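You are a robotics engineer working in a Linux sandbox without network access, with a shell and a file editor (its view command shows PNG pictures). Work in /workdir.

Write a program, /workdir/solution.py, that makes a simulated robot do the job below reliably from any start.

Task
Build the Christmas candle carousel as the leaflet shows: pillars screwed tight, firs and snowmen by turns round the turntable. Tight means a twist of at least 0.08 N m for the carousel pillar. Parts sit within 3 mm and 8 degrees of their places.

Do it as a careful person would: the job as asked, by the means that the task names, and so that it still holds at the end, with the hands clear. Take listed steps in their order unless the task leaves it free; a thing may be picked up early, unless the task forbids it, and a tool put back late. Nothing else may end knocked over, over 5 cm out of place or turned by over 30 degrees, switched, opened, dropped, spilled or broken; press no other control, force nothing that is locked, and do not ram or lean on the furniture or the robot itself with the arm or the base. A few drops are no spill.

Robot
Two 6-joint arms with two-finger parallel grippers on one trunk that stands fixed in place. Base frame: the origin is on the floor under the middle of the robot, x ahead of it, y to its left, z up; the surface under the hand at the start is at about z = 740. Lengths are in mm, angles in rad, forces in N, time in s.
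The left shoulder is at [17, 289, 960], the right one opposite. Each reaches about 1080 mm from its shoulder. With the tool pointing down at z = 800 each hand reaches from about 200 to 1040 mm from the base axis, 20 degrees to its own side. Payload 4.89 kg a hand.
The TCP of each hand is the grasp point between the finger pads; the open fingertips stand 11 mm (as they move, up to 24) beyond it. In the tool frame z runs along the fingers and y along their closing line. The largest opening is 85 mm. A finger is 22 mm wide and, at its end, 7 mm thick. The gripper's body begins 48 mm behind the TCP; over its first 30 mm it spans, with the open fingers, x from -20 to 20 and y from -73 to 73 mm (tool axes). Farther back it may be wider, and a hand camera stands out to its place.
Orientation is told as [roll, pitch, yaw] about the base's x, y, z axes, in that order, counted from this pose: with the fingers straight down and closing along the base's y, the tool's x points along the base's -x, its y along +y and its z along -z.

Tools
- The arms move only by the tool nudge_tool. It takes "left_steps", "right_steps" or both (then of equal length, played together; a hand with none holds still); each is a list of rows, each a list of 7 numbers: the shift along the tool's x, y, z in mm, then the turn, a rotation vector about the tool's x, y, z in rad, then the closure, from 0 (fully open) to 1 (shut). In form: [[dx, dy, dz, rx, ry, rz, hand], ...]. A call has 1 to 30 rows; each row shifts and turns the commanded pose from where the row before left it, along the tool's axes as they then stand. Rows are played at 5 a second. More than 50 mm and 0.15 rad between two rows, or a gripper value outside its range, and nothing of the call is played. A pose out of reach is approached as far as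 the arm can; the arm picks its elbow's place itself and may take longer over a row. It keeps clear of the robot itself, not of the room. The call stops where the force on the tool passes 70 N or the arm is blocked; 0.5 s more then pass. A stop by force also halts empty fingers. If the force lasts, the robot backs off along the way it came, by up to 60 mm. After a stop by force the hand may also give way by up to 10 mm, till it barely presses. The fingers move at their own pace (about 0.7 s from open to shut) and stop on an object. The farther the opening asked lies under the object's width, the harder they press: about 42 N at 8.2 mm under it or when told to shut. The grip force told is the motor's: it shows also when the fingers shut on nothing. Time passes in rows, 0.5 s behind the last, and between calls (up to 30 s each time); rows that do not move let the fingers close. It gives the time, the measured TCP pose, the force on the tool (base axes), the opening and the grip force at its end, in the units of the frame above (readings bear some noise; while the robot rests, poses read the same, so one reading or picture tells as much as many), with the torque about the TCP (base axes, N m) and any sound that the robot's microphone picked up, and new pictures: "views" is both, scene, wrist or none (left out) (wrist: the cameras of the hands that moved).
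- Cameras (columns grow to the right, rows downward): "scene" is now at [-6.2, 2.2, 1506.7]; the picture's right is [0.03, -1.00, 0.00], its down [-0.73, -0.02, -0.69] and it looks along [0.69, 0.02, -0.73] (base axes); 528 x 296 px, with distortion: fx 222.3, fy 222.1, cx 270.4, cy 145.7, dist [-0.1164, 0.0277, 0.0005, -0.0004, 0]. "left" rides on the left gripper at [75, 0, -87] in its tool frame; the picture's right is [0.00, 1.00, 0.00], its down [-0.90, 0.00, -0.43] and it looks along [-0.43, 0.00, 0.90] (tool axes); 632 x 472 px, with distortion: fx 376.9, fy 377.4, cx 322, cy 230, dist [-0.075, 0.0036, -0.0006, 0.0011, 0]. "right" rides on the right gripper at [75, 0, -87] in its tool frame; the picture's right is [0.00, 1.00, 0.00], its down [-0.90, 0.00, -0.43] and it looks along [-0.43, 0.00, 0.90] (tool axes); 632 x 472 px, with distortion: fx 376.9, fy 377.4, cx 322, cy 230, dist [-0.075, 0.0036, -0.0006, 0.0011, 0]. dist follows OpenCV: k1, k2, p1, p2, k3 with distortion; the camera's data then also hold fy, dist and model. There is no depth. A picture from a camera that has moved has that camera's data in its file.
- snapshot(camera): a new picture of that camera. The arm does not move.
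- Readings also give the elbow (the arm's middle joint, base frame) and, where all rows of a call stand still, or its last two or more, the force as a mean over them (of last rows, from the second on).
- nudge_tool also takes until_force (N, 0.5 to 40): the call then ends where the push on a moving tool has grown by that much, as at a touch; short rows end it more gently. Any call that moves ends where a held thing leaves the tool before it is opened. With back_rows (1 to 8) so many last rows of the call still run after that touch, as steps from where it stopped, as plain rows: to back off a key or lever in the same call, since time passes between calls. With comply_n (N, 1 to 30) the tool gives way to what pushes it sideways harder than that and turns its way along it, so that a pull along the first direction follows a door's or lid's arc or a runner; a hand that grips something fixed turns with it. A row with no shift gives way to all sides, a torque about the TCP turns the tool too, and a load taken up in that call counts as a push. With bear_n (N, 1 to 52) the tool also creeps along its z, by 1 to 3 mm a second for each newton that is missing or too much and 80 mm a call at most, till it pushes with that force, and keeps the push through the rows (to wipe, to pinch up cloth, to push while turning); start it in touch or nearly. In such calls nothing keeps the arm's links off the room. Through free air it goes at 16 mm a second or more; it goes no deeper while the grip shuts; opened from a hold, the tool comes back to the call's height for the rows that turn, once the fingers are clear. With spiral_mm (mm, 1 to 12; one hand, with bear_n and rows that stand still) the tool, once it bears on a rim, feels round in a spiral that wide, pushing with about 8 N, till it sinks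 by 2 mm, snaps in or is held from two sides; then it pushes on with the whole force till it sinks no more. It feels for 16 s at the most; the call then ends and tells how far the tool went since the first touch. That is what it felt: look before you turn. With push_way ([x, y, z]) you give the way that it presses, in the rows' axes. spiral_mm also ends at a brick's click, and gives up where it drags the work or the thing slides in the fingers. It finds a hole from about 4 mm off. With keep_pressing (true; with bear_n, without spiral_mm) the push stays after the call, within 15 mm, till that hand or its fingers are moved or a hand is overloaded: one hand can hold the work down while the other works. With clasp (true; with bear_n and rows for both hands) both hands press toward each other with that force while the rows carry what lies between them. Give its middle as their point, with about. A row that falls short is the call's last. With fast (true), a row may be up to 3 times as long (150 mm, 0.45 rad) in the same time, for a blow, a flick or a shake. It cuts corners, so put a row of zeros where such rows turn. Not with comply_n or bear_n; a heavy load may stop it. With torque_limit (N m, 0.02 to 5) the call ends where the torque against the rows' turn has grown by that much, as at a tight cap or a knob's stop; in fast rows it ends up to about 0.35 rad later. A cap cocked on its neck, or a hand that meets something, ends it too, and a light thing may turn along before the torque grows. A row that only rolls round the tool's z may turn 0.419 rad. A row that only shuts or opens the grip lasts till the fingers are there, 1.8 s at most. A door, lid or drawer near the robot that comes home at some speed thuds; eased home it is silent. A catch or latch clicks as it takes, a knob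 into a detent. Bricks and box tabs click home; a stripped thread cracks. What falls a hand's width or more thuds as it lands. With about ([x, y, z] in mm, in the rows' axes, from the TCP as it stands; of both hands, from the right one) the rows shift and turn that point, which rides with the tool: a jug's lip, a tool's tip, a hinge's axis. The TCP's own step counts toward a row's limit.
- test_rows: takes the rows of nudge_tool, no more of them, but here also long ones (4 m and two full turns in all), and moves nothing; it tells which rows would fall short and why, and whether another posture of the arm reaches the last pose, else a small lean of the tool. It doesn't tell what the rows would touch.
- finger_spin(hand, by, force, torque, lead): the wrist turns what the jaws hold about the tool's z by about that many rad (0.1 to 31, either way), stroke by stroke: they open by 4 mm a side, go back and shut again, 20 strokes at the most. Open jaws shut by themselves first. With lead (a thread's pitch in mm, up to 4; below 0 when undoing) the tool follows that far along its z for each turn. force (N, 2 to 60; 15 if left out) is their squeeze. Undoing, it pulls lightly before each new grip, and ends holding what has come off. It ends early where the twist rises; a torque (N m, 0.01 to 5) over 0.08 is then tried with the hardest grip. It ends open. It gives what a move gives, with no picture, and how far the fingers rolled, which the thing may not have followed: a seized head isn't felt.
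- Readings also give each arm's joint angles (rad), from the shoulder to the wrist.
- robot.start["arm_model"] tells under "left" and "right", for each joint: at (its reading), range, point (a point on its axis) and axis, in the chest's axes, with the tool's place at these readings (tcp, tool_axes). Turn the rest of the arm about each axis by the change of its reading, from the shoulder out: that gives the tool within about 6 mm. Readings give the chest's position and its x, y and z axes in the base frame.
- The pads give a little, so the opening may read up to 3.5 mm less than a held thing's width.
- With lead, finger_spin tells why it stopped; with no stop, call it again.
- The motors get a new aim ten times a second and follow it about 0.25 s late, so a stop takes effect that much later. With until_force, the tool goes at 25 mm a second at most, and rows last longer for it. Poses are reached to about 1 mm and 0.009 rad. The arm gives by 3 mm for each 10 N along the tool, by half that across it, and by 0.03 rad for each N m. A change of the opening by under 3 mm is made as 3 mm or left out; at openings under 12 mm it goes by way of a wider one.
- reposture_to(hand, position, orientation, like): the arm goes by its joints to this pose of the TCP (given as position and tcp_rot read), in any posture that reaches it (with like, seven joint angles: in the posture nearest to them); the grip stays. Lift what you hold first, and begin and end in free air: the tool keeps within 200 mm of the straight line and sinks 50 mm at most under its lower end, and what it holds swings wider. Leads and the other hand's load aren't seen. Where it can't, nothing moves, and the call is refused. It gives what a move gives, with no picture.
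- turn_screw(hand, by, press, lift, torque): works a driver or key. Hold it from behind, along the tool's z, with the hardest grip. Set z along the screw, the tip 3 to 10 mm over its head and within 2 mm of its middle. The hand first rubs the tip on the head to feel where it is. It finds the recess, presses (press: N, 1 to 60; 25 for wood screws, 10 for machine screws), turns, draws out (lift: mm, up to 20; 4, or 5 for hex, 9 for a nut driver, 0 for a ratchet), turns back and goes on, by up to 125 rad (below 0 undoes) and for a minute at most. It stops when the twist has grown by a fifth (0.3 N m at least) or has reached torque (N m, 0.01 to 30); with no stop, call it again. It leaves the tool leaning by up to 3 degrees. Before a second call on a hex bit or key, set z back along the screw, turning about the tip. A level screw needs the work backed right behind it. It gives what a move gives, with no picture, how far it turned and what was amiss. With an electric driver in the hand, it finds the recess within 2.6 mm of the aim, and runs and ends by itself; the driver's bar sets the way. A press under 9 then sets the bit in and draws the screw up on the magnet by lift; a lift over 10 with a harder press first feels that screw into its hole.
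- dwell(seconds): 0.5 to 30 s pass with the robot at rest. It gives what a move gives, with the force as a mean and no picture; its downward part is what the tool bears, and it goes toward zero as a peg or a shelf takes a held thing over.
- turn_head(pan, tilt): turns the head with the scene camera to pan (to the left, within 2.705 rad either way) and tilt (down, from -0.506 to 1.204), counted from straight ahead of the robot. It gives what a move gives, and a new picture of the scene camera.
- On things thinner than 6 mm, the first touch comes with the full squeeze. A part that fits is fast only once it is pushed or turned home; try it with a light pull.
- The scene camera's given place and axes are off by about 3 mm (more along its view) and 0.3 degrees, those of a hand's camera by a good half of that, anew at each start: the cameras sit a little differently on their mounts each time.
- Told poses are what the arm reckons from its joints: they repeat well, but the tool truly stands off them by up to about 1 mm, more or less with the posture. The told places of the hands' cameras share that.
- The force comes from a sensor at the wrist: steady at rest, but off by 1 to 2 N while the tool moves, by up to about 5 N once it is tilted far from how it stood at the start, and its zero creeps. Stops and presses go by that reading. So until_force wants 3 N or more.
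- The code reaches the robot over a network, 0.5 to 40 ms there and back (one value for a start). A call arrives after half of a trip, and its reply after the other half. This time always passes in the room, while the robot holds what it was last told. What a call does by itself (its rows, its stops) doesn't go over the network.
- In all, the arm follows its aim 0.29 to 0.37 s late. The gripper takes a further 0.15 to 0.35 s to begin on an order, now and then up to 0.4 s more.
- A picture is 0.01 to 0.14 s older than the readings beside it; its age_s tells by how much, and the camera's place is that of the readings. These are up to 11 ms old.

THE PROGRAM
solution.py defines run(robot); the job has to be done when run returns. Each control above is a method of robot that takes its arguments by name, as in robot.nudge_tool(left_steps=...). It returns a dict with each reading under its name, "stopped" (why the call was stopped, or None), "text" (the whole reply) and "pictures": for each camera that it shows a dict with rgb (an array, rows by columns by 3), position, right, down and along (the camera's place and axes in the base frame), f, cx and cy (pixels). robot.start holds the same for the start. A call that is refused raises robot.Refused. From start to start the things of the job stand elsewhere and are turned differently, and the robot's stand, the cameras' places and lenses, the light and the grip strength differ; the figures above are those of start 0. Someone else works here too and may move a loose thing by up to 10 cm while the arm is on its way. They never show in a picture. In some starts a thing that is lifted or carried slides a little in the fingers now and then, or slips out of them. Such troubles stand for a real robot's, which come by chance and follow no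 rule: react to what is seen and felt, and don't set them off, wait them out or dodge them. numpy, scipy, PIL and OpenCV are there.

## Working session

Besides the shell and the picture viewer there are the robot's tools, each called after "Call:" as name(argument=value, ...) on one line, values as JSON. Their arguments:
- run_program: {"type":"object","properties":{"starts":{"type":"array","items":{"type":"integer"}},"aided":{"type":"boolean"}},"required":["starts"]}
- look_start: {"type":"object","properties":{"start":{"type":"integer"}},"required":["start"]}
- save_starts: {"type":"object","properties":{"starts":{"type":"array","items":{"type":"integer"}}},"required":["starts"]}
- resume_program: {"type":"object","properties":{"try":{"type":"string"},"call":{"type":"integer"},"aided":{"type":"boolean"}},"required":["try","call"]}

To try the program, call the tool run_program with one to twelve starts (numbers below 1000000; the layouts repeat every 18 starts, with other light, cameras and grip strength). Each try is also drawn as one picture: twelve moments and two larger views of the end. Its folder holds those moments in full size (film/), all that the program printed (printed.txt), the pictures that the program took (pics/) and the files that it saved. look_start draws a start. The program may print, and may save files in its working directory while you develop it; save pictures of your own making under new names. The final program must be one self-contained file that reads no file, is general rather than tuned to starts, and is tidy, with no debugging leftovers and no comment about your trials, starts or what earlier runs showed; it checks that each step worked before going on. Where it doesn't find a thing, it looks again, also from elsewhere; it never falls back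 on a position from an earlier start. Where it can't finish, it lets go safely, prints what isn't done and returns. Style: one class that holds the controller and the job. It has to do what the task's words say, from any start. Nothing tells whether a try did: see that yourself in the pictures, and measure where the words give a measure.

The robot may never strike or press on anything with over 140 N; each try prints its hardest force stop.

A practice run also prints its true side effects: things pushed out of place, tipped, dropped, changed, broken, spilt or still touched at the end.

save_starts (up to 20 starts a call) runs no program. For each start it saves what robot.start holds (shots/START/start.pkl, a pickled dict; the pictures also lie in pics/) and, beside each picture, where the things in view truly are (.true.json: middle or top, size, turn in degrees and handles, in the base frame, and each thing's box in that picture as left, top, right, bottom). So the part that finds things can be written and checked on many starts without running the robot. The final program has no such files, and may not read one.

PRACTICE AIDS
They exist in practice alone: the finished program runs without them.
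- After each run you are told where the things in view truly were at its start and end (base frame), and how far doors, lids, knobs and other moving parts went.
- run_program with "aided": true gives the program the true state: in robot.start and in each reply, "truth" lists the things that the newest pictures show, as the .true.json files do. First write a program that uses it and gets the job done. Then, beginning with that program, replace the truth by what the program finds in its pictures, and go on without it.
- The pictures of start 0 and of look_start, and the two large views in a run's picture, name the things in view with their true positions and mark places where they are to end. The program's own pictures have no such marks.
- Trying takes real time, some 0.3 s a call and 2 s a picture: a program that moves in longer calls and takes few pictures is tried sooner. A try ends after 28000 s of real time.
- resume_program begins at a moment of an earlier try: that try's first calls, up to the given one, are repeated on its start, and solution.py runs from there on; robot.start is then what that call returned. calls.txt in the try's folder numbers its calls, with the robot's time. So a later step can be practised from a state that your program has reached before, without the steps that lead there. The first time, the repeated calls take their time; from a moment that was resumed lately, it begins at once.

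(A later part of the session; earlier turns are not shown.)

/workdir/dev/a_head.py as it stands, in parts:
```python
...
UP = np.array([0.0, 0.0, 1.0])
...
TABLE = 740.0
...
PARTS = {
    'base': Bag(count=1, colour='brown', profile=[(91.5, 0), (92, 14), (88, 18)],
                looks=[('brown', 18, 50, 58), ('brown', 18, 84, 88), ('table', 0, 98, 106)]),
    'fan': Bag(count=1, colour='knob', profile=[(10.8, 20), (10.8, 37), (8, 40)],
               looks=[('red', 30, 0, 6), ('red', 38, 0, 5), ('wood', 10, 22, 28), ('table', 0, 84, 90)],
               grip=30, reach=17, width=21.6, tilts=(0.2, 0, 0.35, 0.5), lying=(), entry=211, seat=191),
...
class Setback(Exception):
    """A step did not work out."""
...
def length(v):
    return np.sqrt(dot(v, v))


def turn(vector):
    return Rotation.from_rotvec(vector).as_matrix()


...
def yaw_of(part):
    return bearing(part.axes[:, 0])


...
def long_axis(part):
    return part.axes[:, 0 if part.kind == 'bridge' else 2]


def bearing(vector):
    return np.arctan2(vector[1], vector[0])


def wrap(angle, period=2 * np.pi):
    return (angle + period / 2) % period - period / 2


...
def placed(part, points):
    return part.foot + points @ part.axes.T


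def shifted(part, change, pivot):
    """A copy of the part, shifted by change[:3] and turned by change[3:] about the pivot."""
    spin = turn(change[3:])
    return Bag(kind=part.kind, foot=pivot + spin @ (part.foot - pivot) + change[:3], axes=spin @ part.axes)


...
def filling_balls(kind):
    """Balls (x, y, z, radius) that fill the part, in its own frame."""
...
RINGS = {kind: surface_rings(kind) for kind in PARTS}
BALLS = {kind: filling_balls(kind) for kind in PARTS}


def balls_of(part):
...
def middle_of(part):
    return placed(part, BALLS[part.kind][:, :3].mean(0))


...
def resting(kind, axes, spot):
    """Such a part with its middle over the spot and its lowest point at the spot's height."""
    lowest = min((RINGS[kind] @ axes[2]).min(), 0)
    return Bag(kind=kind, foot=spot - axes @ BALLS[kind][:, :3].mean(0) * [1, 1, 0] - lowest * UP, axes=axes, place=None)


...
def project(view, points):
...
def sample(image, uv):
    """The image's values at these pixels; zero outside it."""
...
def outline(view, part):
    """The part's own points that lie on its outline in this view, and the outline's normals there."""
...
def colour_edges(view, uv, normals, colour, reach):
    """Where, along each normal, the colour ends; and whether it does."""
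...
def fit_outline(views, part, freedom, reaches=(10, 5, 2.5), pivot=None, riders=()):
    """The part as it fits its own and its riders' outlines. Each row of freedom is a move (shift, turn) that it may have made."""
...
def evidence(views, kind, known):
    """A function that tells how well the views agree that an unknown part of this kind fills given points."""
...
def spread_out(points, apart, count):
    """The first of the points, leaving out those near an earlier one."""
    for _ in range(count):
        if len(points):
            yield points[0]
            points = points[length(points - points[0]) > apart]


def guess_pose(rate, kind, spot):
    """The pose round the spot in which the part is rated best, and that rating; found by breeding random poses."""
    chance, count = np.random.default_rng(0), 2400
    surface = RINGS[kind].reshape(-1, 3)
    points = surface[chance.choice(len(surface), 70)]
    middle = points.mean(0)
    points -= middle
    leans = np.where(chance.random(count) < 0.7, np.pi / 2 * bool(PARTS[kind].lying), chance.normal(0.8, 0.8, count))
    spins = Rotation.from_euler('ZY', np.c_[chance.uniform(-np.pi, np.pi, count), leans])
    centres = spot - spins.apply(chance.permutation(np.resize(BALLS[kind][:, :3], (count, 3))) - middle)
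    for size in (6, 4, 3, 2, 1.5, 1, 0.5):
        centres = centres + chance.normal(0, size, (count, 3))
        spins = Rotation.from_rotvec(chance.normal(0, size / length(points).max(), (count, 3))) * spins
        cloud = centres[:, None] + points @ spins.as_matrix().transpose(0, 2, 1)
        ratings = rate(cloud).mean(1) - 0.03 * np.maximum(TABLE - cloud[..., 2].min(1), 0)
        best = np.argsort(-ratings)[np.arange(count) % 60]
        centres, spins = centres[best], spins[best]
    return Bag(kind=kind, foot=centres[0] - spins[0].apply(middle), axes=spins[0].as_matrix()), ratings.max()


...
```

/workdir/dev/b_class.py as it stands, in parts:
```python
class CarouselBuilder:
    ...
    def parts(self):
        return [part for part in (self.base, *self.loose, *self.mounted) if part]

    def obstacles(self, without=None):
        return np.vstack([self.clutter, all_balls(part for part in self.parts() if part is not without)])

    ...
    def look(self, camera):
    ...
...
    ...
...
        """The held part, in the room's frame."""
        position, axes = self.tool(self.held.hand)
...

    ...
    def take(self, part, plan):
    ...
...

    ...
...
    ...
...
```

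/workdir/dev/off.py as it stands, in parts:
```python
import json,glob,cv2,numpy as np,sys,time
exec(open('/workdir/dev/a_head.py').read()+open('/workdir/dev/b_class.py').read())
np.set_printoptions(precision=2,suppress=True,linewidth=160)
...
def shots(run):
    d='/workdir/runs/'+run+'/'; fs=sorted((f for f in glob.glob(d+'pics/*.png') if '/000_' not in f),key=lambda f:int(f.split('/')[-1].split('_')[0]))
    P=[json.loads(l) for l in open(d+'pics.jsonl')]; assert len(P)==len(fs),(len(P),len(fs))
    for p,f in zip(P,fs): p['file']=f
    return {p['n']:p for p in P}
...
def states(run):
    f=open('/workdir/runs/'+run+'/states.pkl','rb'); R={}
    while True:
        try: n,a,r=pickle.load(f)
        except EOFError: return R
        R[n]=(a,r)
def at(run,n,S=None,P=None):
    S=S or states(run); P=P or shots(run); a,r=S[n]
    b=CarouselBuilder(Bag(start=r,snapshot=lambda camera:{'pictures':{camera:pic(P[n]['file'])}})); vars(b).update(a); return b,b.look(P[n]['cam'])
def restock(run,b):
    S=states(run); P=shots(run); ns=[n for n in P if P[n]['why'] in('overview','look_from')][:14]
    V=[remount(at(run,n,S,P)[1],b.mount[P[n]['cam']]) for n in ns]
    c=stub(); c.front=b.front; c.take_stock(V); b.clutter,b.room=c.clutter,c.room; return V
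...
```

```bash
                    views += self.calibrate(hand)
                    self.take_stock([remount(view, self.mount[view.camera]) for view in views])
            if self.mounted:
                views += self.inspect()
            for part in list(self.loose) if self.places else ():
                if not any(old.kind == part.kind and length(old.foot - part.foot) < 8 for old in before):
                    self.forget(part)
                    self.identify(part.kind, middle_of(part))
            for kind in self.lacking():
                self.search(views, kind)
            if not self.lacking():
                return
        if self.base is None:
            raise Setback('the base is not to be found')

    def search(self, views, kind):
        """Looks for a part that may have fallen anywhere, at the spots whose colour no known part accounts for."""
        near_base = self.table[length(self.table - self.base.foot) < 100]
        points = np.vstack([(self.table if height < 60 else near_base) + height * UP for height in range(8, 230, 9)])
        rate = evidence(views, kind, self.parts())
        ratings = rate(points)
        order = np.argsort(-ratings)[:(ratings > 0.2).sum()]
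        guesses = [guess_pose(rate, kind, spot) for spot in spread_out(points[order], 45, 8)]
        spots = np.array([middle_of(guess) for guess, _ in sorted(guesses, key=lambda guess: -guess[1])])
        for spot in spread_out(spots, 45, 3):
            if self.identify(kind, spot):
                return

    def identify(self, kind, spot):
        """Looks closely at the spot, and notes the part if it is there, however it lies."""
        views = self.look_round(self.nearest_hand(spot), spot, 0.15)
        part = fit_freely(views, guess_pose(evidence(views, kind, self.parts()), kind, spot)[0])
        if part.support < 0.5 or any(other.kind == kind and length(middle_of(other) - middle_of(part)) < 12 for other in self.parts()):
            return False
        self.loose.append(part)
        return True

    def forget(self, part):
        self.loose = [other for other in self.loose if other is not part]
        self.mounted = [other for other in self.mounted if other is not part]

    def inspect(self):
        """Looks at the carousel from three sides, and strikes from the list of mounted parts those that are not in place."""
        views = self.look_round(self.nearest_hand(self.base.foot), self.base.foot + 60 * UP, 0.3)
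        self.sight_base(views)
        figures = [part for part in self.mounted if part.place.on_turntable]
        if figures:
            swings = np.arange(-np.pi, np.pi, 0.02)
            cores = np.vstack([circle(7, 8) + height * UP for height in (12, 22)])
            worth = -0.1 * abs(swings)
            for figure in figures:
                feet = self.turntable().foot + np.array([turn(swing * UP) for swing in swings]) @ (figure.foot - self.turntable().foot)
                worth = worth + agreement(views, feet[:, None] + cores, PARTS[figure.kind].colour).mean(1)
            self.turntable().axes = turn(swings[worth.argmax()] * UP) @ self.turntable().axes
            self.move_base(self.base)
        for part in list(self.mounted):
            if not (part.place.tight or part.kind == 'turntable' and figures or self.in_place(views, part)):
                self.forget(part)
        return views

    def in_place(self, views, part):
        seen = fit_outline(views, part, np.diag([1.5, 1.5, 1.5, 0, 0, 0])[:3], (6, 4, 2.5))
        return seen.shown < 30 or seen.support > 0.3 and length(seen.foot - part.foot) < 5

    def sight_base(self, views):
        """Corrects the base's place by its rim, its cups and its candles, unless it is hidden from these views."""
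        candles = [part for part in self.mounted if part.kind == 'candle']
        freedom = np.diag([10, 10, 0, 0, 0, 0.03])[[0, 1, 5] if candles else [0, 1]]
        seen = fit_outline(views, self.base, freedom, (18, 10, 5, 2.5), riders=candles)
        if seen.shown < 50:
            return
        cups = fit_cups(views, seen, self.mount[views[0].camera], [3, 3, 0.3, 0.03])
        if seen.support < 0.35 or not candles and cups.shown > 40 and cups.support < 0.3:
            raise Setback('the base is not where it was seen')
        self.move_base(cups if cups.support > (0.7 if candles else 0.4) else seen)

    def find_base_again(self, hand):
        """Looks at the whole base from close by, where it may have been shifted or turned."""
        views = [self.look_from(hand, self.base.foot + 31 * UP, -0.45 * SIDE[hand], 0.1)]
        grid = table_grid(self.base.foot - 240, self.base.foot + 240)
        score = likeness('base', views, grid, bare_table(views, grid))[0]
        self.move_base(self.orient_base(views, grid[np.unravel_index(score.argmax(), score.shape)]))
        self.sight_base(views)

    def sight_turntable(self, view):
        """Corrects how the mounted turntable is turned."""
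        seen = fit_sockets(view, self.turntable(), 0, np.pi / 4)
        if seen.support < 0.03:
            raise Setback("the turntable's sockets are not to be seen")
        self.turntable().axes = seen.axes
        self.move_base(self.base)

    def sight(self, view, part):
        """Corrects a part's place from a close look."""
        if part.kind == 'turntable' and part.place:
            self.sight_base([view])
            self.sight_turntable(view)
            return
        freedom = np.diag([8, 8, 0, 0, 0, 0.1])[[0, 1] if stands(part) and part.kind != 'bridge' else [0, 1, 5]]
        seen = fit_outline([view], part, freedom, (18, 10, 5, 2.5), middle_of(part))
        if seen.support < 0.35:
            self.loose = [other for other in self.loose if other is not part]
            raise Setback('the %s is not where it was seen' % part.kind)
        if part.kind == 'turntable' and stands(part):
            seen = fit_sockets(view, seen, 3, np.pi / 4)
        part.foot, part.axes = seen.foot, seen.axes

    # ---- Choosing grips

    def grip_options(self, hand, part, grip, opening, heights, straight, least=1.5):
        """Poses in which the hand has the part by this grip, from all sides that it allows, and what each is worth."""
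        yaws = bearing(long_axis(part)) + np.arange(0, 2 * np.pi, np.pi / 24)
        poses = unwound(hand, grip_poses(part, grip, yaws[abs(heading(yaws + np.pi / 2) @ long_axis(part)) < 0.1]))
        balls, gaps = self.obstacles(part), np.where((poses[:, 4] > -1.6) & (poses[:, 4] < 1), 12.0, -99)
        for height in heights:
            alive = gaps > least
            higher = raised(poses[alive], height)
            room = clearance(hand, higher if height <= straight else within_reach(hand, higher), opening, balls)
            gaps[alive] = np.minimum(gaps[alive], room)
        arm = arm_shape(hand, raised(poses, straight))
        worth = gaps - 0.08 * np.maximum(arm.span - 770, 0) - 0.7 * abs(poses[:, 3] - arm.azimuth)
        worth -= self.failures * np.random.default_rng(self.failures).random(len(poses))
        return poses, np.where(gaps > least, worth, -np.inf)

    def plan(self, part, goal, drop, tight):
        """The best way to take the part and to lower it by drop onto the goal with the same grip, or None.

        A tight plan opens the fingers less and leaves no margin to the things around.
        """
        best, (spare, least) = None, (7, -2) if tight else (13, 1.5)
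        for hand, grip in product(SIDE, grips_for(part, goal.place is not None)):
            bonus = -0.5 * grip.rank - 0.001 * length(self.pose(hand)[:2] - part.foot[:2])
            if best and best.worth > 24 + bonus:
                continue
            takes, take_worth = self.grip_options(hand, part, grip, grip.width + spare, (0, 15, 35, 60, 90), 15, least)
            if take_worth.max() == -np.inf:
                continue
            heights = (0, drop / 2, drop + 5, drop + 25, drop + 50, drop + 80)
            puts, put_worth = self.grip_options(hand, goal, grip, grip.width + min(spare, 9), heights, drop + 5, least)
            worth = take_worth.max() + put_worth.max() + bonus
            if worth > (best.worth if best else -np.inf):
                best = Bag(hand=hand, grip=grip, spare=spare, worth=worth,
                           take=takes[take_worth.argmax()], put=puts[put_worth.argmax()])
        return best

    def plan_sweep(self, part, wanted):
        """The hand, the grip and the range of yaws in which the part is best turned about its own axis."""
        balls, best = self.obstacles(part), None
        for hand, grip in product(SIDE, grips_for(part, True)):
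            yaws = arm_shape(hand, hand_poses(placed(part, grip.height * UP), np.zeros(3), 0, 0)).azimuth + np.arange(-2.8, 2.81, 0.1)
            poses = grip_poses(part, grip, yaws)
            free = (clearance(hand, poses, grip.width + 11, balls) > 5) & (arm_shape(hand, raised(poses, 12)).span < 803)
            for stretch in ndimage.find_objects(ndimage.label(free)[0]):
                low, high = yaws[stretch].min(), yaws[stretch].max()
                worth = min(high - low, wanted) - 2 * grip.tilt - 0.001 * length(self.pose(hand)[:2] - part.foot[:2])
                if high - low > 0.5 and (best is None or worth > best.worth):
                    unused = max(high - low - wanted, 0) / 2
                    best = Bag(hand=hand, grip=grip, spare=13, low=low + unused, high=high - unused, worth=worth)
        if best is None:
            raise Setback('no hand can turn the ' + part.kind)
        return best

    # ---- Taking and carrying

    def check_grip(self):
        if self.held and (self.readings[self.held.hand + '_width'] < 2.5 or 'left the tool' in str(self.readings['stopped'])):
            kind, self.held = self.held.kind, None
            raise Setback('the %s slipped out' % kind)

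    def carried(self, grasp=None):
        """The held part, in the room's frame."""
        position, axes = self.tool(self.held.hand)
        grasp = grasp or self.held
        return Bag(kind=grasp.kind, foot=position + axes @ grasp.foot, axes=axes @ grasp.axes, place=None)

    def in_hand(self, hand, part):
        position, axes = self.tool(hand)
        return Bag(kind=part.kind, foot=(part.foot - position) @ axes, axes=axes.T @ part.axes)

    def close_in(self, part, plan, yaw):
        """Looks at the part from just above, then brings the open fingers round it."""
        hand, pose = plan.hand, grip_poses(part, plan.grip, yaw)[0]
        above = max(top_of(part) + 16, TABLE + 70) + 26 - pose[2]
        if self.opening[hand] > plan.grip.width + plan.spare:
            self.set_opening(hand, plan.grip.width + plan.spare)
        self.travel(hand, raised(pose, above))
        self.set_opening(hand, plan.grip.width + plan.spare)
        before = bearing(long_axis(part))
        self.sight(self.look(hand), part)
        if part.kind == 'bridge' or not stands(part):
            yaw += wrap(bearing(long_axis(part)) - before)
        pose = unwound(hand, grip_poses(part, plan.grip, yaw))[0]
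        self.follow(hand, [raised(pose, above)])
        if not self.follow(hand, [pose], 5, until_force=9):
            self.lift(hand, 30)
            raise Setback('the fingers met something at the ' + part.kind)
        self.settle(hand, pose[:3], np.zeros(3))

    def squeeze(self, part, plan):
        self.set_opening(plan.hand, 0)
        if abs(self.readings[plan.hand + '_width'] - plan.grip.width) > (2.5 if stands(part) else 4):
            self.set_opening(plan.hand, max(self.readings[plan.hand + '_width'], plan.grip.width) + plan.spare)
            self.withdraw(plan.hand, part)
            self.loose = [other for other in self.loose if other is not part]
            raise Setback('the fingers did not close on the ' + part.kind)

    def take(self, part, plan):
        hand = plan.hand
        self.close_in(part, plan, plan.take[3])
        self.squeeze(part, plan)
        self.forget(part)
        grasp = self.in_hand(hand, part)
        grasp.foot[1] = 0
        self.held = Bag(**vars(grasp), hand=hand, as_taken=grasp, origin=part.foot, plan=plan)
        self.follow(hand, [raised(self.pose(hand), 15), raised(self.pose(hand), 38)], 15)
        if stands(part):
            view = self.look(hand)
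            self.sight_carried(view)
            if part.kind == 'bridge':
                self.check_ends(view)

    def sight_carried(self, view):
        """Corrects how the held part sits in the fingers, where it may have slid down."""
        part, (position, axes) = self.carried(self.held.as_taken), self.tool(self.held.hand)
        side, none = axes[:, 1], np.zeros(3)
        ahead, pivot = np.cross(side, UP), position + axes @ self.held.plan.grip.in_tool
        freedom = [np.r_[3 * UP, none], np.r_[0.4 * ahead, none], np.r_[0.5 * side, none],
                   np.r_[none, 0.002 * side], np.r_[none, 0.005 * ahead]]
        best = None
        for slide in np.arange(0, LONGEST_SLIDE + 6, 4):
            seen = fit_outline([view], shifted(part, np.r_[-slide * UP, none], pivot), freedom, (6, 4, 2.5), pivot)
            if best is None or seen.support > best.support + 0.05:
                best = seen
        if best.support < 0.2:
            raise Setback('the %s does not sit in the fingers as it should' % part.kind)
        vars(self.held).update(vars(self.in_hand(self.held.hand, best)))

    def check_ends(self, view):
        """Makes sure that the held bridge ends where it should."""
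        for end, (start, sign) in product((1, -1), ((73, 1), (92, -1))):
            points = placed(self.carried(), np.array([[end * x, y, 12] for x in (start, start + 3) for y in (-8, 8)]))
            if sign * agreement([view], points, 'brown').mean() < -0.5:
                raise Setback('the bridge is not held where it should be')

    def carrying_pose(self, foot, yaw):
        """The pose that holds the held part upright with its foot there."""
        up = self.held.axes[:, 2]
        return hand_poses(foot, self.held.foot, yaw, np.arctan2(-up[0], -up[2]))[0]

    def let_go(self):
        """Opens the fingers, draws the hand up and gives the part as it was left."""
        part, hand, plan = self.carried(), self.held.hand, self.held.plan
        self.held = None
        self.set_opening(hand, max(plan.grip.width, PARTS[part.kind].width) + min(plan.spare, 9))
        self.withdraw(hand, part)
        return part

    def withdraw(self, hand, part):
        self.follow(hand, [raised(self.pose(hand), top_of(part) + 42 - self.pose(hand)[2])], 15)

    def set_down(self, pose):
        """Lowers the held part onto the table near this pose of the hand, and lets go."""
        hand = self.held.hand
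        self.travel(hand, raised(pose, 30))
        self.lift(hand, -44, 2, until_force=4)
        part = self.let_go()
        if stands(part):
            part.foot[2], part.axes = TABLE, turn(yaw_of(part) * UP)
        self.loose.append(part)
        return part

    def free_spots(self, part, axes, near):
        """The part with these axes, just over free spots of the table, the nearest first."""
        balls = self.obstacles(part)
        for spot in spread_out(self.room[length(self.room - near).argsort()], 55, 14):
            moved = resting(part.kind, axes, spot + 4 * UP)
            own = balls_of(moved)
            if (spatial.distance.cdist(own[:, :2], balls[:, :2]) - own[:, 3:] - balls[:, 3]).min() > 22:
                yield moved

    def restand(self, part, goal, drop, tight):
        """Stands the part on a free spot from which a grip leads on to the goal, if any; tells whether it could."""
        for axes in (turn(yaw_of(part) * UP), turn(np.pi / 2 * UP) @ self.base.axes)[:1 + (part.kind == 'bridge')]:
            for moved in self.free_spots(part, axes, (middle_of(part) + self.base.foot - [250, 0, 0]) / 2):
                plan = self.plan(part, moved, 5, tight)
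                if plan and (goal is None or self.plan(moved, goal, drop, tight)):
                    self.take(part, plan)
                    self.set_down(plan.put)
                    return True
        return False

    def relay(self, part, tight):
        """Lays a fallen part on a free spot, turned so that it can be stood up from there; tells whether it could."""
        for yaw in (np.pi, 2.2, -2.2):
            axes = turn((yaw - bearing(long_axis(part))) * UP) @ part.axes
            for moved in self.free_spots(part, axes, (middle_of(part) + self.base.foot - [250, 0, 0]) / 2):
                plan = self.plan(part, moved, 5, tight)
                if plan and self.plan(moved, resting(part.kind, np.eye(3), np.r_[middle_of(moved)[:2], TABLE + 4]), 5, False):
                    self.take(part, plan)
                    laid = self.set_down(plan.put)
                    self.forget(laid)
                    if not self.identify(laid.kind, middle_of(laid)):
                        raise Setback('the %s has rolled away' % laid.kind)
                    return True
        return False

    def tidy(self, part):
        """Stands up a part that has fallen, or takes it off the carousel."""
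        for place in self.places:
            if place.kind == part.kind and self.seat_of(place) and not self.part_at(place):
                if stands(part) and length(self.seat_of(place).foot - part.foot) < 3:
                    self.forget(part)
                    return self.note_mounted(part, place)
        for tight in (False, True):
            if self.restand(part, None, 0, tight) or not stands(part) and self.relay(part, tight):
                return
        raise Setback('no grip picks up the fallen ' + part.kind)

    def free_hands(self):
        """Puts the held part down on the free spot that is nearest to where it was taken."""
        if not self.held:
            return
        hand, balls, load, pose = self.held.hand, self.obstacles(), balls_of(self.held), self.pose(self.held.hand)
        own = balls_of(self.carried())
        bottom = (own[:, 2] - own[:, 3]).min()
        if length(pose[:2] - self.base.foot[:2]) < 110 and bottom < TABLE + 235:
            self.follow(hand, [raised(pose, TABLE + 235 - bottom)], 20)
        for spot in spread_out(self.room[length(self.room - self.held.origin).argsort()], 30, 60):
            middle = spot + (own[:, 2].mean() - bottom + 4) * UP
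            poses = unwound(hand, hand_poses(middle, load[:, :3].mean(0), np.arange(0, 2 * np.pi, np.pi / 12), pose[4]))
            gaps = np.min([clearance(hand, raised(poses, height), 40, balls, load) for height in (2, 40)], axis=0)
            if gaps.max() > 6:
                worth = np.minimum(gaps, 15) - abs(poses[:, 3] - pose[3])
                self.set_down(poses[np.where(gaps > 6, worth, -99).argmax()])
                return
        raise Setback('there is no room to put down the ' + self.held.kind)

    # ---- Mounting

    def list_places(self):
        """The places of all parts, in the leaflet's order; of like places the far ones come first."""
        def far_first(offsets):
            return sorted(offsets, key=lambda offset: -placed(self.base, offset)[0])

        studs, middle = far_first(circle(STUD, 2)), np.zeros(3)
        steps = [*product(['pillar'], studs), ('turntable', middle), *zip(('snowman', 'fir') * 2, circle(SOCKET, 4)),
                 *product(['candle'], far_first(circle(CUP, 8)[1::2])), ('bridge', middle), *product(['finial'], studs),
                 ('fan', middle)]
        return [Bag(kind=kind, offset=offset + PARTS[kind].seat * UP, on_turntable=kind in ('snowman', 'fir'), turned=0.0, tight=False)
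                for kind, offset in steps]

    def turntable(self):
        return next((part for part in self.mounted if part.kind == 'turntable'), None)

    def part_at(self, place):
        return next((part for part in self.mounted if part.place is place), None)

    def seat_of(self, place):
        """A part as it would sit in this place; None while the turntable that has the place is not mounted."""
        host = self.turntable() if place.on_turntable else self.base
        return host and Bag(kind=place.kind, foot=self.base.foot + host.axes @ place.offset, axes=self.base.axes, place=place)

    def note_mounted(self, part, place):
        part.place, part.foot, part.axes = place, self.seat_of(place).foot, turn(yaw_of(part) * UP)
        self.mounted.append(part)

    def line_up(self, place, yaw):
        """Brings the held part just over its place, by eye; gives the yaw that the hand then has."""
        hand = self.held.hand
        for _ in range(3):
            view = self.look(hand)
            self.sight_carried(view)
            self.sight_base([view])
            if place.on_turntable:
                self.sight_turntable(view)
            if place.kind == 'bridge':
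                yaw = self.pose(hand)[3] + wrap(yaw_of(self.base) - yaw_of(self.carried()), np.pi)
            point = self.seat_of(place).foot + (PARTS[place.kind].entry - PARTS[place.kind].seat + 6) * UP
            correction = length((point - self.carried().foot)[:2])
            if correction > 16:
                raise Setback("the %s's place has moved" % place.kind)
            self.follow(hand, [unwound(hand, self.carrying_pose(point, yaw))[0]], 8)
            if correction < 4:
                break
        self.settle(hand, point, self.held.foot)
        return yaw

    def height(self):
        return self.carried().foot[2] - self.base.foot[2]

    def sink(self, hand, spec):
        """Lowers the held part till it bears on something."""
        stages = [(spec.entry - 4, 1), (172, 4)] if self.held.kind == 'bridge' else []
        for end, step in stages + [(spec.seat - 7, 1)]:
            if self.height() > end + 0.5 and not self.lift(hand, end - self.height(), step, until_force=4):
                return
        raise Setback('there is nothing under the ' + self.held.kind)

    def push_down(self, hand, rows, **options):
        self.play(hand, [np.zeros(6)] * rows, bear_n=5, push_way=[float(x) for x in -self.tool(hand)[1][2]], **options)

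    def insert(self, place, yaw):
        """Lowers the held part into its place; where it catches, feels for the hole, and looks again if that fails."""
        hand, spec = self.held.hand, PARTS[place.kind]
        seated = spec.seat + min(0.4 * (spec.entry - spec.seat), 5)
        self.travel(hand, self.carrying_pose(self.seat_of(place).foot + (spec.entry - spec.seat + 24) * UP, yaw))
        for _ in range(3):
            yaw = self.line_up(place, yaw)
            self.sink(hand, spec)
            for _ in range(2):
                if self.height() > spec.seat + 1.5:
                    self.push_down(hand, 8)
                before = self.height()
                if before > seated:
                    self.push_down(hand, 2, spiral_mm=4)
                if self.height() < seated:
                    return
                if self.height() > before - 2:
                    break
            self.lift(hand, spec.entry + 10 - self.height(), 8)
        raise Setback('the %s does not go into its place' % place.kind)

    def fill(self, place):
        """Mounts the part that is easiest to get in this place, or first moves it to where it can be got."""
        parts = [part for part in self.loose if part.kind == place.kind]
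        if not parts:
            raise Setback('a %s is not to be found' % place.kind)
        if not any(map(stands, parts)):
            return self.tidy(parts[0])
        if place.on_turntable:
            self.present(place)
        goal, drop = self.seat_of(place), PARTS[place.kind].entry - PARTS[place.kind].seat
        parts = sorted(filter(stands, parts), key=lambda part: length(part.foot - goal.foot))
        for tight in (False, True):
            for part in parts:
                plan = self.plan(part, goal, drop, tight)
                if plan:
                    return self.mount_part(part, place, plan)
            if self.restand(parts[0], goal, drop, tight):
                return
        raise Setback('no grip leads the %s to its place' % place.kind)

    def mount_part(self, part, place, plan):
        if part.kind == 'fan':
            self.sight_base([self.look_from(plan.hand, self.base.foot + 31 * UP, -0.45 * SIDE[plan.hand], 0.1)])
        self.take(part, plan)
        self.insert(place, plan.put[3])
        part = self.let_go()
        self.note_mounted(part, place)
        view = self.look(plan.hand)
        self.sight_base([view])
        if not self.in_place([view], part):
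            raise Setback('the %s did not stay in its place' % part.kind)

    def twist(self, sweep, angle, pace, **options):
        """Turns the hand clockwise about the upright line through its grip; gives how far it went."""
        before, count, tilt = self.pose(sweep.hand)[3], int(np.ceil(abs(angle) / pace)), sweep.grip.tilt
        if tilt:
            options['about'] = [float(x) for x in sweep.grip.in_tool]
        axis = np.array([0, 0, 0, np.sin(tilt), 0, np.cos(tilt)])
        self.play(sweep.hand, [axis * angle / count for _ in range(count)], **options)
        return before - self.pose(sweep.hand)[3]

    def torque(self, hand):
        self.readings = self.robot.dwell(seconds=0.5)
        return self.readings[hand + '_ft_torque'][2]

    def screw_tight(self, pillar):
        """Screws a pillar down its stud, stroke by stroke, till it takes a firm twist."""
        sweep, place = self.plan_sweep(pillar, 5.4), pillar.place
        hand, pace, most = sweep.hand, 0.14 if sweep.grip.tilt else 0.4, max(place.turned, THREAD) + 8
        self.close_in(pillar, sweep, sweep.high)
        while not place.tight and place.turned < most:
            self.squeeze(pillar, sweep)
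            quick = min(sweep.high - sweep.low, THREAD - 0.8 - place.turned)
            if quick > 0.05:
                place.turned += self.twist(sweep, quick, pace, torque_limit=0.2)
            left, twist = self.pose(hand)[3] - sweep.low, None
            if left > 0.3:
                for _ in range(4):
                    if self.readings[hand + '_force'][2] < 5:
                        self.lift(hand, -2, 1)
                place.turned += self.twist(sweep, min(left, max(THREAD + 0.35 - place.turned, 0.5)), 0.045, torque_limit=0.17)
                twist = self.torque(hand)
            self.set_opening(hand, sweep.grip.width + 11)
            place.offset[2] = PARTS['pillar'].seat - min(place.turned, THREAD) / (2 * np.pi)
            pillar.foot[2] = TABLE + place.offset[2]
            place.tight = twist is not None and self.torque(hand) - twist > TIGHT and place.turned > THREAD - 3
            if not place.tight:
                self.twist(sweep, self.pose(hand)[3] - sweep.high, pace)
                self.follow(hand, grip_poses(pillar, sweep.grip, sweep.high))
        self.withdraw(hand, pillar)
        if not place.tight:
            raise Setback('the pillar does not take hold on its stud')
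        self.find_base_again(hand)

    def present(self, place):
        """Turns the turntable by its rod till this socket lies on the side where figures are best put in."""
        turntable, options = self.turntable(), []

        def owing(side):
            return wrap(yaw_of(turntable) + bearing(place.offset) - side)

        figures = np.mean([part.foot for part in self.loose if part.kind in ('fir', 'snowman')], axis=0)
        for hand, side in product(SIDE, yaw_of(self.base) + np.array([-1, 1]) * np.pi / 2):
            goal = Bag(kind='fir', foot=turntable.foot + SOCKET * heading(side) + 5 * UP, axes=np.eye(3))
            worth = self.grip_options(hand, goal, grips_for(goal, True)[0], 33, (0, 12, 40, 80), 12)[1].max()
            options.append((worth + 3 * SIDE[hand] * np.sign(figures[1] - turntable.foot[1]) - 0.5 * abs(owing(side)), side))
        side = max(options)[1]
        for _ in range(6):
            if abs(owing(side)) < 0.15:
                return
            sweep = self.plan_sweep(turntable, abs(owing(side)) + 0.05)
            start, end = (sweep.high, sweep.low) if owing(side) > 0 else (sweep.low, sweep.high)
            self.close_in(turntable, sweep, start)
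            self.squeeze(turntable, sweep)
            angle = wrap(owing(side) - (start - end)) + start - end
            went = self.twist(sweep, np.clip(angle, min(start - end, 0), max(start - end, 0)), 0.13)
            self.play(sweep.hand, [np.zeros(6)] * 2)
            self.set_opening(sweep.hand, sweep.grip.width + 11)
            self.withdraw(sweep.hand, turntable)
            turntable.axes = turn(-went * UP) @ turntable.axes
            self.sight(self.look(sweep.hand), turntable)
        raise Setback('the turntable does not stay as it is turned')

    # ---- The job

    def undone(self):
        return [place for place in self.places if not self.part_at(place) or place.kind == 'pillar' and not place.tight]

    def next_step(self):
        """Clears the carousel of what has fallen on it, else goes on with the leaflet; looks it over when all is mounted."""
        place = self.undone()[0]
        astray = [part for part in self.loose if length(balls_of(part)[:, :2] - self.base.foot[:2]).min() < 85]
        if astray:
            self.tidy(astray[0])
        elif self.part_at(place):
            self.screw_tight(self.part_at(place))
        else:
            self.fill(place)
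        if not self.undone():
            self.inspect()
            if self.undone():
                raise Setback('the %s is not in its place' % self.undone()[0].kind)

    def stand_back(self):
        """Lets go of what is held, low over whatever is beneath if there is no better place, and takes both hands away."""
        try:
            self.free_hands()
        except Setback as setback:
            print('Setback:', setback)
        for hand in SIDE:
            try:
                if self.held and self.held.hand == hand:
                    self.lift(hand, TABLE - self.pose(hand)[2], 3, until_force=4)
                    self.let_go()
                self.park(hand)
            except Setback:
                self.follow(hand, [raised(self.pose(hand), max(TABLE + 340 - self.pose(hand)[2], 0))], 20)

    def build(self):
        """Works step by step; after a setback it frees the hands, looks over the table and goes on from what it finds."""
        surveyed = False
        for _ in range(MOST_STEPS):
            try:
                if not surveyed:
                    self.free_hands()
                    self.survey()
                    self.places, surveyed = self.places or self.list_places(), True
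                before = len(self.undone())
                if before:
                    self.next_step()
                if len(self.undone()) < before:
                    self.failures = 0
            except Setback as setback:
                print('Setback:', setback)
                self.failures, surveyed = self.failures + 1, False
            if self.failures > MOST_FAILURES or surveyed and not self.undone():
                break
        self.stand_back()
        if not self.places:
            print('Not done: nothing is built.')
        elif self.undone():
            print('Not done:', ', '.join(place.kind + ' (not tight)' * bool(self.part_at(place)) for place in self.undone()))
        else:
            print('The carousel is built.')


def run(robot):
    CarouselBuilder(robot).build()
E
sed -i 's/^LONGEST_SLIDE = 16.0/LONGEST_SLIDE = 16.0\nMOST_STEPS, MOST_FAILURES = 80, 7/' dev/a_head.py
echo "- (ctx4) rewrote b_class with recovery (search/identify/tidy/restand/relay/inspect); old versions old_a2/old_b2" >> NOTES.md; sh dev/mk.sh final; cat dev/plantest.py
```

```text
exec(open('/workdir/dev/off.py').read())
import pickle
for s in map(int,sys.argv[1:]):
    d=f'/workdir/runs/011_start{s}/'; J=json.load(open(d+'log.json')); fs=[f for f in sorted(glob.glob(d+'pics/*.png')) if '000_' not in f]
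    b=stub(); g=table_grid((250,-200),(900,200)); b.front=g[np.flatnonzero(bare_table([load(fs[-1])],g).mean(1)>.5)[0],0,0]
    t0=time.time(); miss=b.take_stock([load(f) for f in fs[:-1]]); T=[thing_of(t) for t in J['truth']]
    print('==',s,b.front,miss,'err',max(min(length((p.foot-t.foot)[:2]) for t in T if t.kind==p.kind) for p in b.loose+[b.base]).round(1),np.degrees(wrap(yaw_of(b.base)-yaw_of(T[0]),np.pi)).round(1),len(b.clutter),len(b.room),round(time.time()-t0,1))
    base=b.base; out=[]
    def mount(kind,place):
        goal=b.seat_of(kind,place); sp=PARTS[kind]; drop=sp.entry-sp.seat; t0=time.time()
        for part in sorted((p for p in b.loose if p.kind==kind),key=lambda p:length(p.foot-goal.foot)):
            pl=b.plan(part,goal,drop)
            if pl: break
        b.loose=[p for p in b.loose if p is not part]; r=''
        if pl:
            A=hand_axes(pl.take[3],pl.take[4]); held=Bag(kind=kind,foot=(part.foot-pl.take[:3])@A,axes=A.T@part.axes)
            st=b.route(pl.hand,within_reach(pl.hand,raised(pl.take,35))[0],within_reach(pl.hand,raised(pl.put,drop+20))[0],sp.width,balls_of(held)); r='NOROUTE' if st is None else f'h{st[1][2]-pl.take[2]:.0f}'+'v'*(len(st)-4)
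        out.append(f"{kind[:4]}:"+(f"{pl.hand[0]}{pl.tilt},{pl.worth:.0f},{r}" if pl else 'NONE')+f"({time.time()-t0:.0f}s)")
        goal.place=place; b.mounted.append(goal); return goal
    studs=sorted((STUD*heading(a) for a in (0.,np.pi)),key=lambda o:-placed(base,o)[0])
    for st in studs:
        p=mount('pillar',b.place_on(base,st,'pillar')); w=b.plan_sweep(p,5.4); out.append(f'[{w.hand[0]}{w.tilt},{w.high-w.low:.1f}]'); p.foot[2]-=4
    tt=mount('turntable',b.place_on(base,np.zeros(3),'turntable')); side=b.loading_side(tt); w=b.plan_sweep(tt,1.62); out.append(f'[{w.hand[0]}{w.tilt},{w.high-w.low:.1f}] side{np.degrees(wrap(side)):.0f}')
    for n,k in enumerate(('snowman','fir')*2):
        tt.axes=turn((side-n*np.pi/2)*UP)
        for p in b.mounted: p.foot=placed(p.place.host,p.place.offset)
        mount(k,b.place_on(tt,SOCKET*heading(n*np.pi/2),k))
    for c in sorted(circle(CUP,8)[1::2],key=lambda o:-placed(base,o)[0]): mount('candle',b.place_on(base,c,'candle'))
    mount('bridge',b.place_on(base,np.zeros(3),'bridge'))
    for st in studs: mount('finial',b.place_on(base,st,'finial'))
    mount('fan',b.place_on(base,np.zeros(3),'fan')); print(' '.join(out),flush=True)
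```

```bash
cd /workdir && python3 - <<'E'
def rep(a,b):
    global s
    assert s.count(a)==1,(s.count(a),a)
    s=s.replace(a,b)
s=open('/workdir/dev/a_head.py').read()
rep("return placed(part, BALLS[part.kind][:, :3].mean(0))","return placed(part, MIDDLE[part.kind])")
rep("BALLS = {kind: filling_balls(kind) for kind in PARTS}\n","BALLS = {kind: filling_balls(kind) for kind in PARTS}\nMIDDLE = {kind: RINGS[kind][..., 2].mean() * UP for kind in PARTS}\n")
rep("spot - axes @ BALLS[kind][:, :3].mean(0) * [1, 1, 0]","spot - axes @ MIDDLE[kind] * [1, 1, 0]")
a=s.index('def guess_pose')
s=s[:a]+'''def guess_pose(views, kind, known, spot):
    """The pose round the spot that best accounts for the part's colour there, found by breeding random poses."""
    views = sorted(views, key=lambda view: length(view.p - spot) + 1000 * (1 - sample(view.open, project(view, spot[None]))[0]))
    rate, chance, count = evidence(views[:5], kind, known), np.random.default_rng(0), 2000
    surface = RINGS[kind].reshape(-1, 3) - MIDDLE[kind]
    points = surface[chance.choice(len(surface), 60)]
    leans = np.where(chance.random(count) < 0.7, np.pi / 2 * bool(PARTS[kind].lying), chance.normal(0.8, 0.8, count))
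    spins = Rotation.from_euler('ZY', np.c_[chance.uniform(-np.pi, np.pi, count), leans])
    centres = spot - spins.apply(surface[chance.choice(len(surface), count)] * ([1, 0, 0] if kind == 'bridge' else UP))
    for size in (5, 4, 3, 2, 1.5, 1):
        centres = centres + chance.normal(0, size, (count, 3))
        spins = Rotation.from_rotvec(chance.normal(0, size / length(points).max(), (count, 3))) * spins
        cloud = centres[:, None] + points @ spins.as_matrix().transpose(0, 2, 1)
        ratings = rate(cloud).mean(1) - 0.03 * np.maximum(TABLE - cloud[..., 2].min(1), 0)
        best = np.argsort(-ratings)[np.arange(count) % 50]
        centres, spins = centres[best], spins[best]
    return Bag(kind=kind, foot=centres[0] - spins[0].apply(MIDDLE[kind]), axes=spins[0].as_matrix(), rating=ratings.max())


def fit_freely(views, guess):
    """The part as it fits the views best: upright, as guessed, or end over end."""
    middle, kind, reaches = middle_of(guess), guess.kind, (12, 8, 5, 2.5)
    swing, shifts = 6 / length(RINGS[kind] - MIDDLE[kind]).max(), 5 * np.eye(6)[:3]
    upright = Bag(kind=kind, foot=middle - MIDDLE[kind], axes=turn(bearing(long_axis(guess)) * UP))
    best = fit_outline(views, upright, [*shifts, np.r_[0, 0, 0, swing * UP * (kind == 'bridge')]], reaches, middle)
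    best.support += 0.04
    if abs(best.foot[2] - TABLE) < 2.5:
        best.foot[2] = TABLE
    for flip in (0, np.pi) if kind != 'fan' else ():
        trial = shifted(guess, np.r_[0, 0, 0, flip * guess.axes[:, 0]], middle)
        turns = swing * trial.axes.T[:3 if kind == 'bridge' else 2]
        seen = fit_outline(views, trial, [*shifts, *np.c_[0 * turns, turns]], reaches, middle)
        if seen.support > best.support and (kind != 'bridge' or seen.axes[2, 2] > 0):
            best = seen
    best.place = None
    return best
'''
open('/workdir/dev/a_head.py','w').write(s)
s=open('/workdir/dev/b_class.py').read()
rep('''        rate = evidence(views, kind, self.parts())
        ratings = rate(points)
''','''        ratings = evidence(views, kind, self.parts())(points)
''')
rep('''        guesses = [guess_pose(rate, kind, spot) for spot in spread_out(points[order], 45, 8)]
        spots = np.array([middle_of(guess) for guess, _ in sorted(guesses, key=lambda guess: -guess[1])])
''','''        guesses = [guess_pose(views, kind, self.parts(), spot) for spot in spread_out(points[order], 45, 8)]
        spots = np.array([middle_of(guess) for guess in sorted(guesses, key=lambda guess: -guess.rating)])
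''')
rep("guess_pose(evidence(views, kind, self.parts()), kind, spot)[0])","guess_pose(views, kind, self.parts(), spot))")
rep("part.place.tight or part.kind == 'turntable' and figures","part.place.turned > 3 or part.kind == 'turntable' and figures")
rep('''        for axes in (turn(yaw_of(part) * UP), turn(np.pi / 2 * UP) @ self.base.axes)[:1 + (part.kind == 'bridge')]:
            for moved in self.free_spots(part, axes, (middle_of(part) + self.base.foot - [250, 0, 0]) / 2):
                plan = self.plan(part, moved, 5, tight)
                if plan and (goal is None or self.plan(moved, goal, drop, tight)):
                    self.take(part, plan)
                    self.set_down(plan.put)
                    return True
''','''        for moved in self.free_spots(part, np.eye(3)):
            plan = self.plan(part, moved, 5, tight)
            if plan and (goal is None or self.plan(moved, goal, drop, tight)):
                self.take(part, plan)
                self.set_down(plan.put)
                return True
''')
rep("self.free_spots(part, axes, (middle_of(part) + self.base.foot - [250, 0, 0]) / 2)","self.free_spots(part, axes)")
rep('''    def free_spots(self, part, axes, near):
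        """The part with these axes, just over free spots of the table, the nearest first."""
        balls = self.obstacles(part)
''','''    def free_spots(self, part, axes):
        """The part with these axes, just over free spots of the table, the handiest first."""
        balls, near = self.obstacles(part), (middle_of(part) + self.base.foot - [250, 0, 0]) / 2
''')
rep('''        grasp.foot[1] = 0
''','''        grasp.foot[1] = 0
        grasp.axes = turn(np.cross(grasp.axes[:, 2], grasp.axes[:, 2] * [1, 0, 1])) @ grasp.axes
''')
a=s.index('    def check_ends'); b=s.index('    def carrying_pose')
s=s[:a]+'''    def check_ends(self, view):
        """Makes sure that the held bridge ends where it should."""
        bridge = self.carried()
        points, normals = outline(view, bridge)
        ends = (abs(points[:, 0]) > 81.5) & (abs(points[:, 1]) < 10)
        found = colour_edges(view, project(view, placed(bridge, points[ends])), normals[ends], 'brown', 8)[1]
        if found.sum() < 0.3 * ends.sum():
            raise Setback('the bridge is not held where it should be')

'''+s[b:]
open('/workdir/dev/b_class.py','w').write(s)
s=open('/workdir/dev/off.py').read()
rep("vars(b).update(a); return b,b.look(P[n]['cam'])","""vars(b).update(a)
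    for p in b.mounted:
        if not hasattr(p.place,'on_turntable'): p.place.on_turntable=p.kind in('fir','snowman'); p.place.kind=p.kind; p.place.offset=p.place.offset+21*UP*p.place.on_turntable
    return b,b.look(P[n]['cam'])""")
rep("('overview','look_from')","('overview','look_from','look_at')")
open('/workdir/dev/off.py','w').write(s)
E
cat > /tmp/t.py <<'E'
exec(open('/workdir/dev/off.py').read())
import collections
R=collections.defaultdict(list)
for run in sys.argv[1:]:
  S=states(run); P=shots(run)
  for n in P:
    why=P[n]['why']; a=S[n][0]
    if why=='take' and P[n]['held']=='bridge':
        b,v=at(run,n,S,P); o=[]
        for d in(0,12,-12,40,-40):
            br=b.carried(); br.foot=br.foot+d*br.axes[:,0]; points,normals=outline(v,br); ends=(abs(points[:,0])>81.5)&(abs(points[:,1])<10)
            f=colour_edges(v,project(v,placed(br,points[ends])),normals[ends],'brown',8)[1]; o.append(f'{f.sum()}/{ends.sum()}')
        R['ends'].append(' '.join(o))
    if P[n]['held']=='fan':
        b,v=at(run,n,S,P); p=b.carried(); r=fit_outline([v],p,np.diag([.5,.5,3,0,0,0])[:3],(6,4,2.5)); R['heldfan'].append(f'{r.support:.2f}/{(r.foot-p.foot)[2]:.1f}')
    if why=='mount_part' and a['mounted'][-1].kind in('fan','finial'):
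        b,v=at(run,n,S,P); f=b.base.foot.copy(); b.sight_base([v]); p=b.mounted[-1]; r=fit_outline([v],p,np.diag([1.5,1.5,1.5,0,0,0])[:3],(6,4,2.5)); R['post'+p.kind].append(f'{r.support:.2f}/{length(r.foot-p.foot):.1f}/{length(b.base.foot-f):.0f}')
    if why=='sight_place' and P[n]['held'] in('bridge','finial','fan'):
        b,v=at(run,n,S,P); f=b.base.foot.copy(); b.sight_base([v]); t=[t for t in P[n]['truth'] if 'base' in t['name']]
        if t: R['base'].append(f"{length((b.base.foot-t[0]['centre'])[:2]):.1f}/{np.degrees(wrap(yaw_of(b.base)-np.radians(t[0]['yaw']),np.pi)):.1f}")
for k in R: print(k,' | '.join(R[k]))
E
python3 /tmp/t.py 015_start{0,19,23,24} & python3 /tmp/t.py 015_start{25,26,29,30}; wait
```

```text
ends 18/25 0/23 12/26 0/20 0/29 | 31/49 0/30 0/33 0/0 0/20 | 32/32 0/33 0/30 0/23 0/0 | 32/51 0/53 0/31 0/23 0/0 | 33/33 0/32 0/55 0/0 0/23
base 0.9/-0.4 | 1.4/-0.3 | 0.9/-0.4 | 0.9/-0.1 | 0.9/-0.2 | 1.0/-0.2 | 1.0/-0.1 | 1.2/-0.2 | 0.5/0.2 | 1.2/-0.5 | 2.0/-0.5 | 1.2/-0.4 | 1.5/-1.1 | 1.6/-1.2 | 1.7/-0.5 | 1.4/0.2 | 1.3/0.1 | 1.6/0.5 | 1.4/0.2
postfinial 0.84/0.5/0 | 0.79/0.7/14 | 0.84/1.8/1 | 0.75/2.2/1 | 0.86/0.3/0 | 0.76/0.9/0 | 0.88/1.1/0 | 0.89/2.2/14
heldfan 0.59/-0.0 | 0.63/0.4 | 0.68/0.3 | 0.74/0.4 | 0.61/-0.1 | 0.62/-0.3 | 0.69/-0.1 | 0.54/0.1 | 0.73/0.3 | 0.47/-0.1 | 0.53/-0.2 | 0.75/-0.0 | 0.63/-0.1
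postfan 0.47/0.7/0 | 0.45/0.7/0
ends 25/25 0/24 8/26 0/0 0/29 | 33/33 0/32 0/54 0/0 0/22 | 31/31 0/30 0/33 0/0 0/22 | 23/24 0/24 12/26 0/0 0/29
base 1.2/0.2 | 0.8/0.1 | 2.0/0.7 | 2.0/0.7 | 2.0/-0.4 | 0.8/-0.5 | 0.7/-0.3 | 1.3/-0.3 | 0.5/-0.8 | 1.1/-0.1 | 0.8/-0.6 | 1.0/-0.5 | 0.8/0.3 | 1.0/-0.8 | 1.1/-0.9 | 0.6/-0.4 | 0.4/-0.1 | 0.6/-0.4 | 0.9/-0.2
postfinial 0.81/1.1/9 | 0.82/2.3/1 | 0.84/0.8/0 | 0.89/2.6/0 | 0.82/0.8/0 | 0.86/2.1/0 | 0.78/1.8/1 | 0.78/0.1/0
heldfan 0.63/0.7 | 0.76/-0.4 | 0.60/0.3 | 0.55/-0.6 | 0.69/0.1 | 0.59/0.1 | 0.72/-0.0 | 0.69/0.4 | 0.64/-0.3 | 0.47/-0.1
postfan 0.48/0.7/0 | 0.64/0.7/1 | 0.44/0.4/0 | 0.48/0.5/0
```

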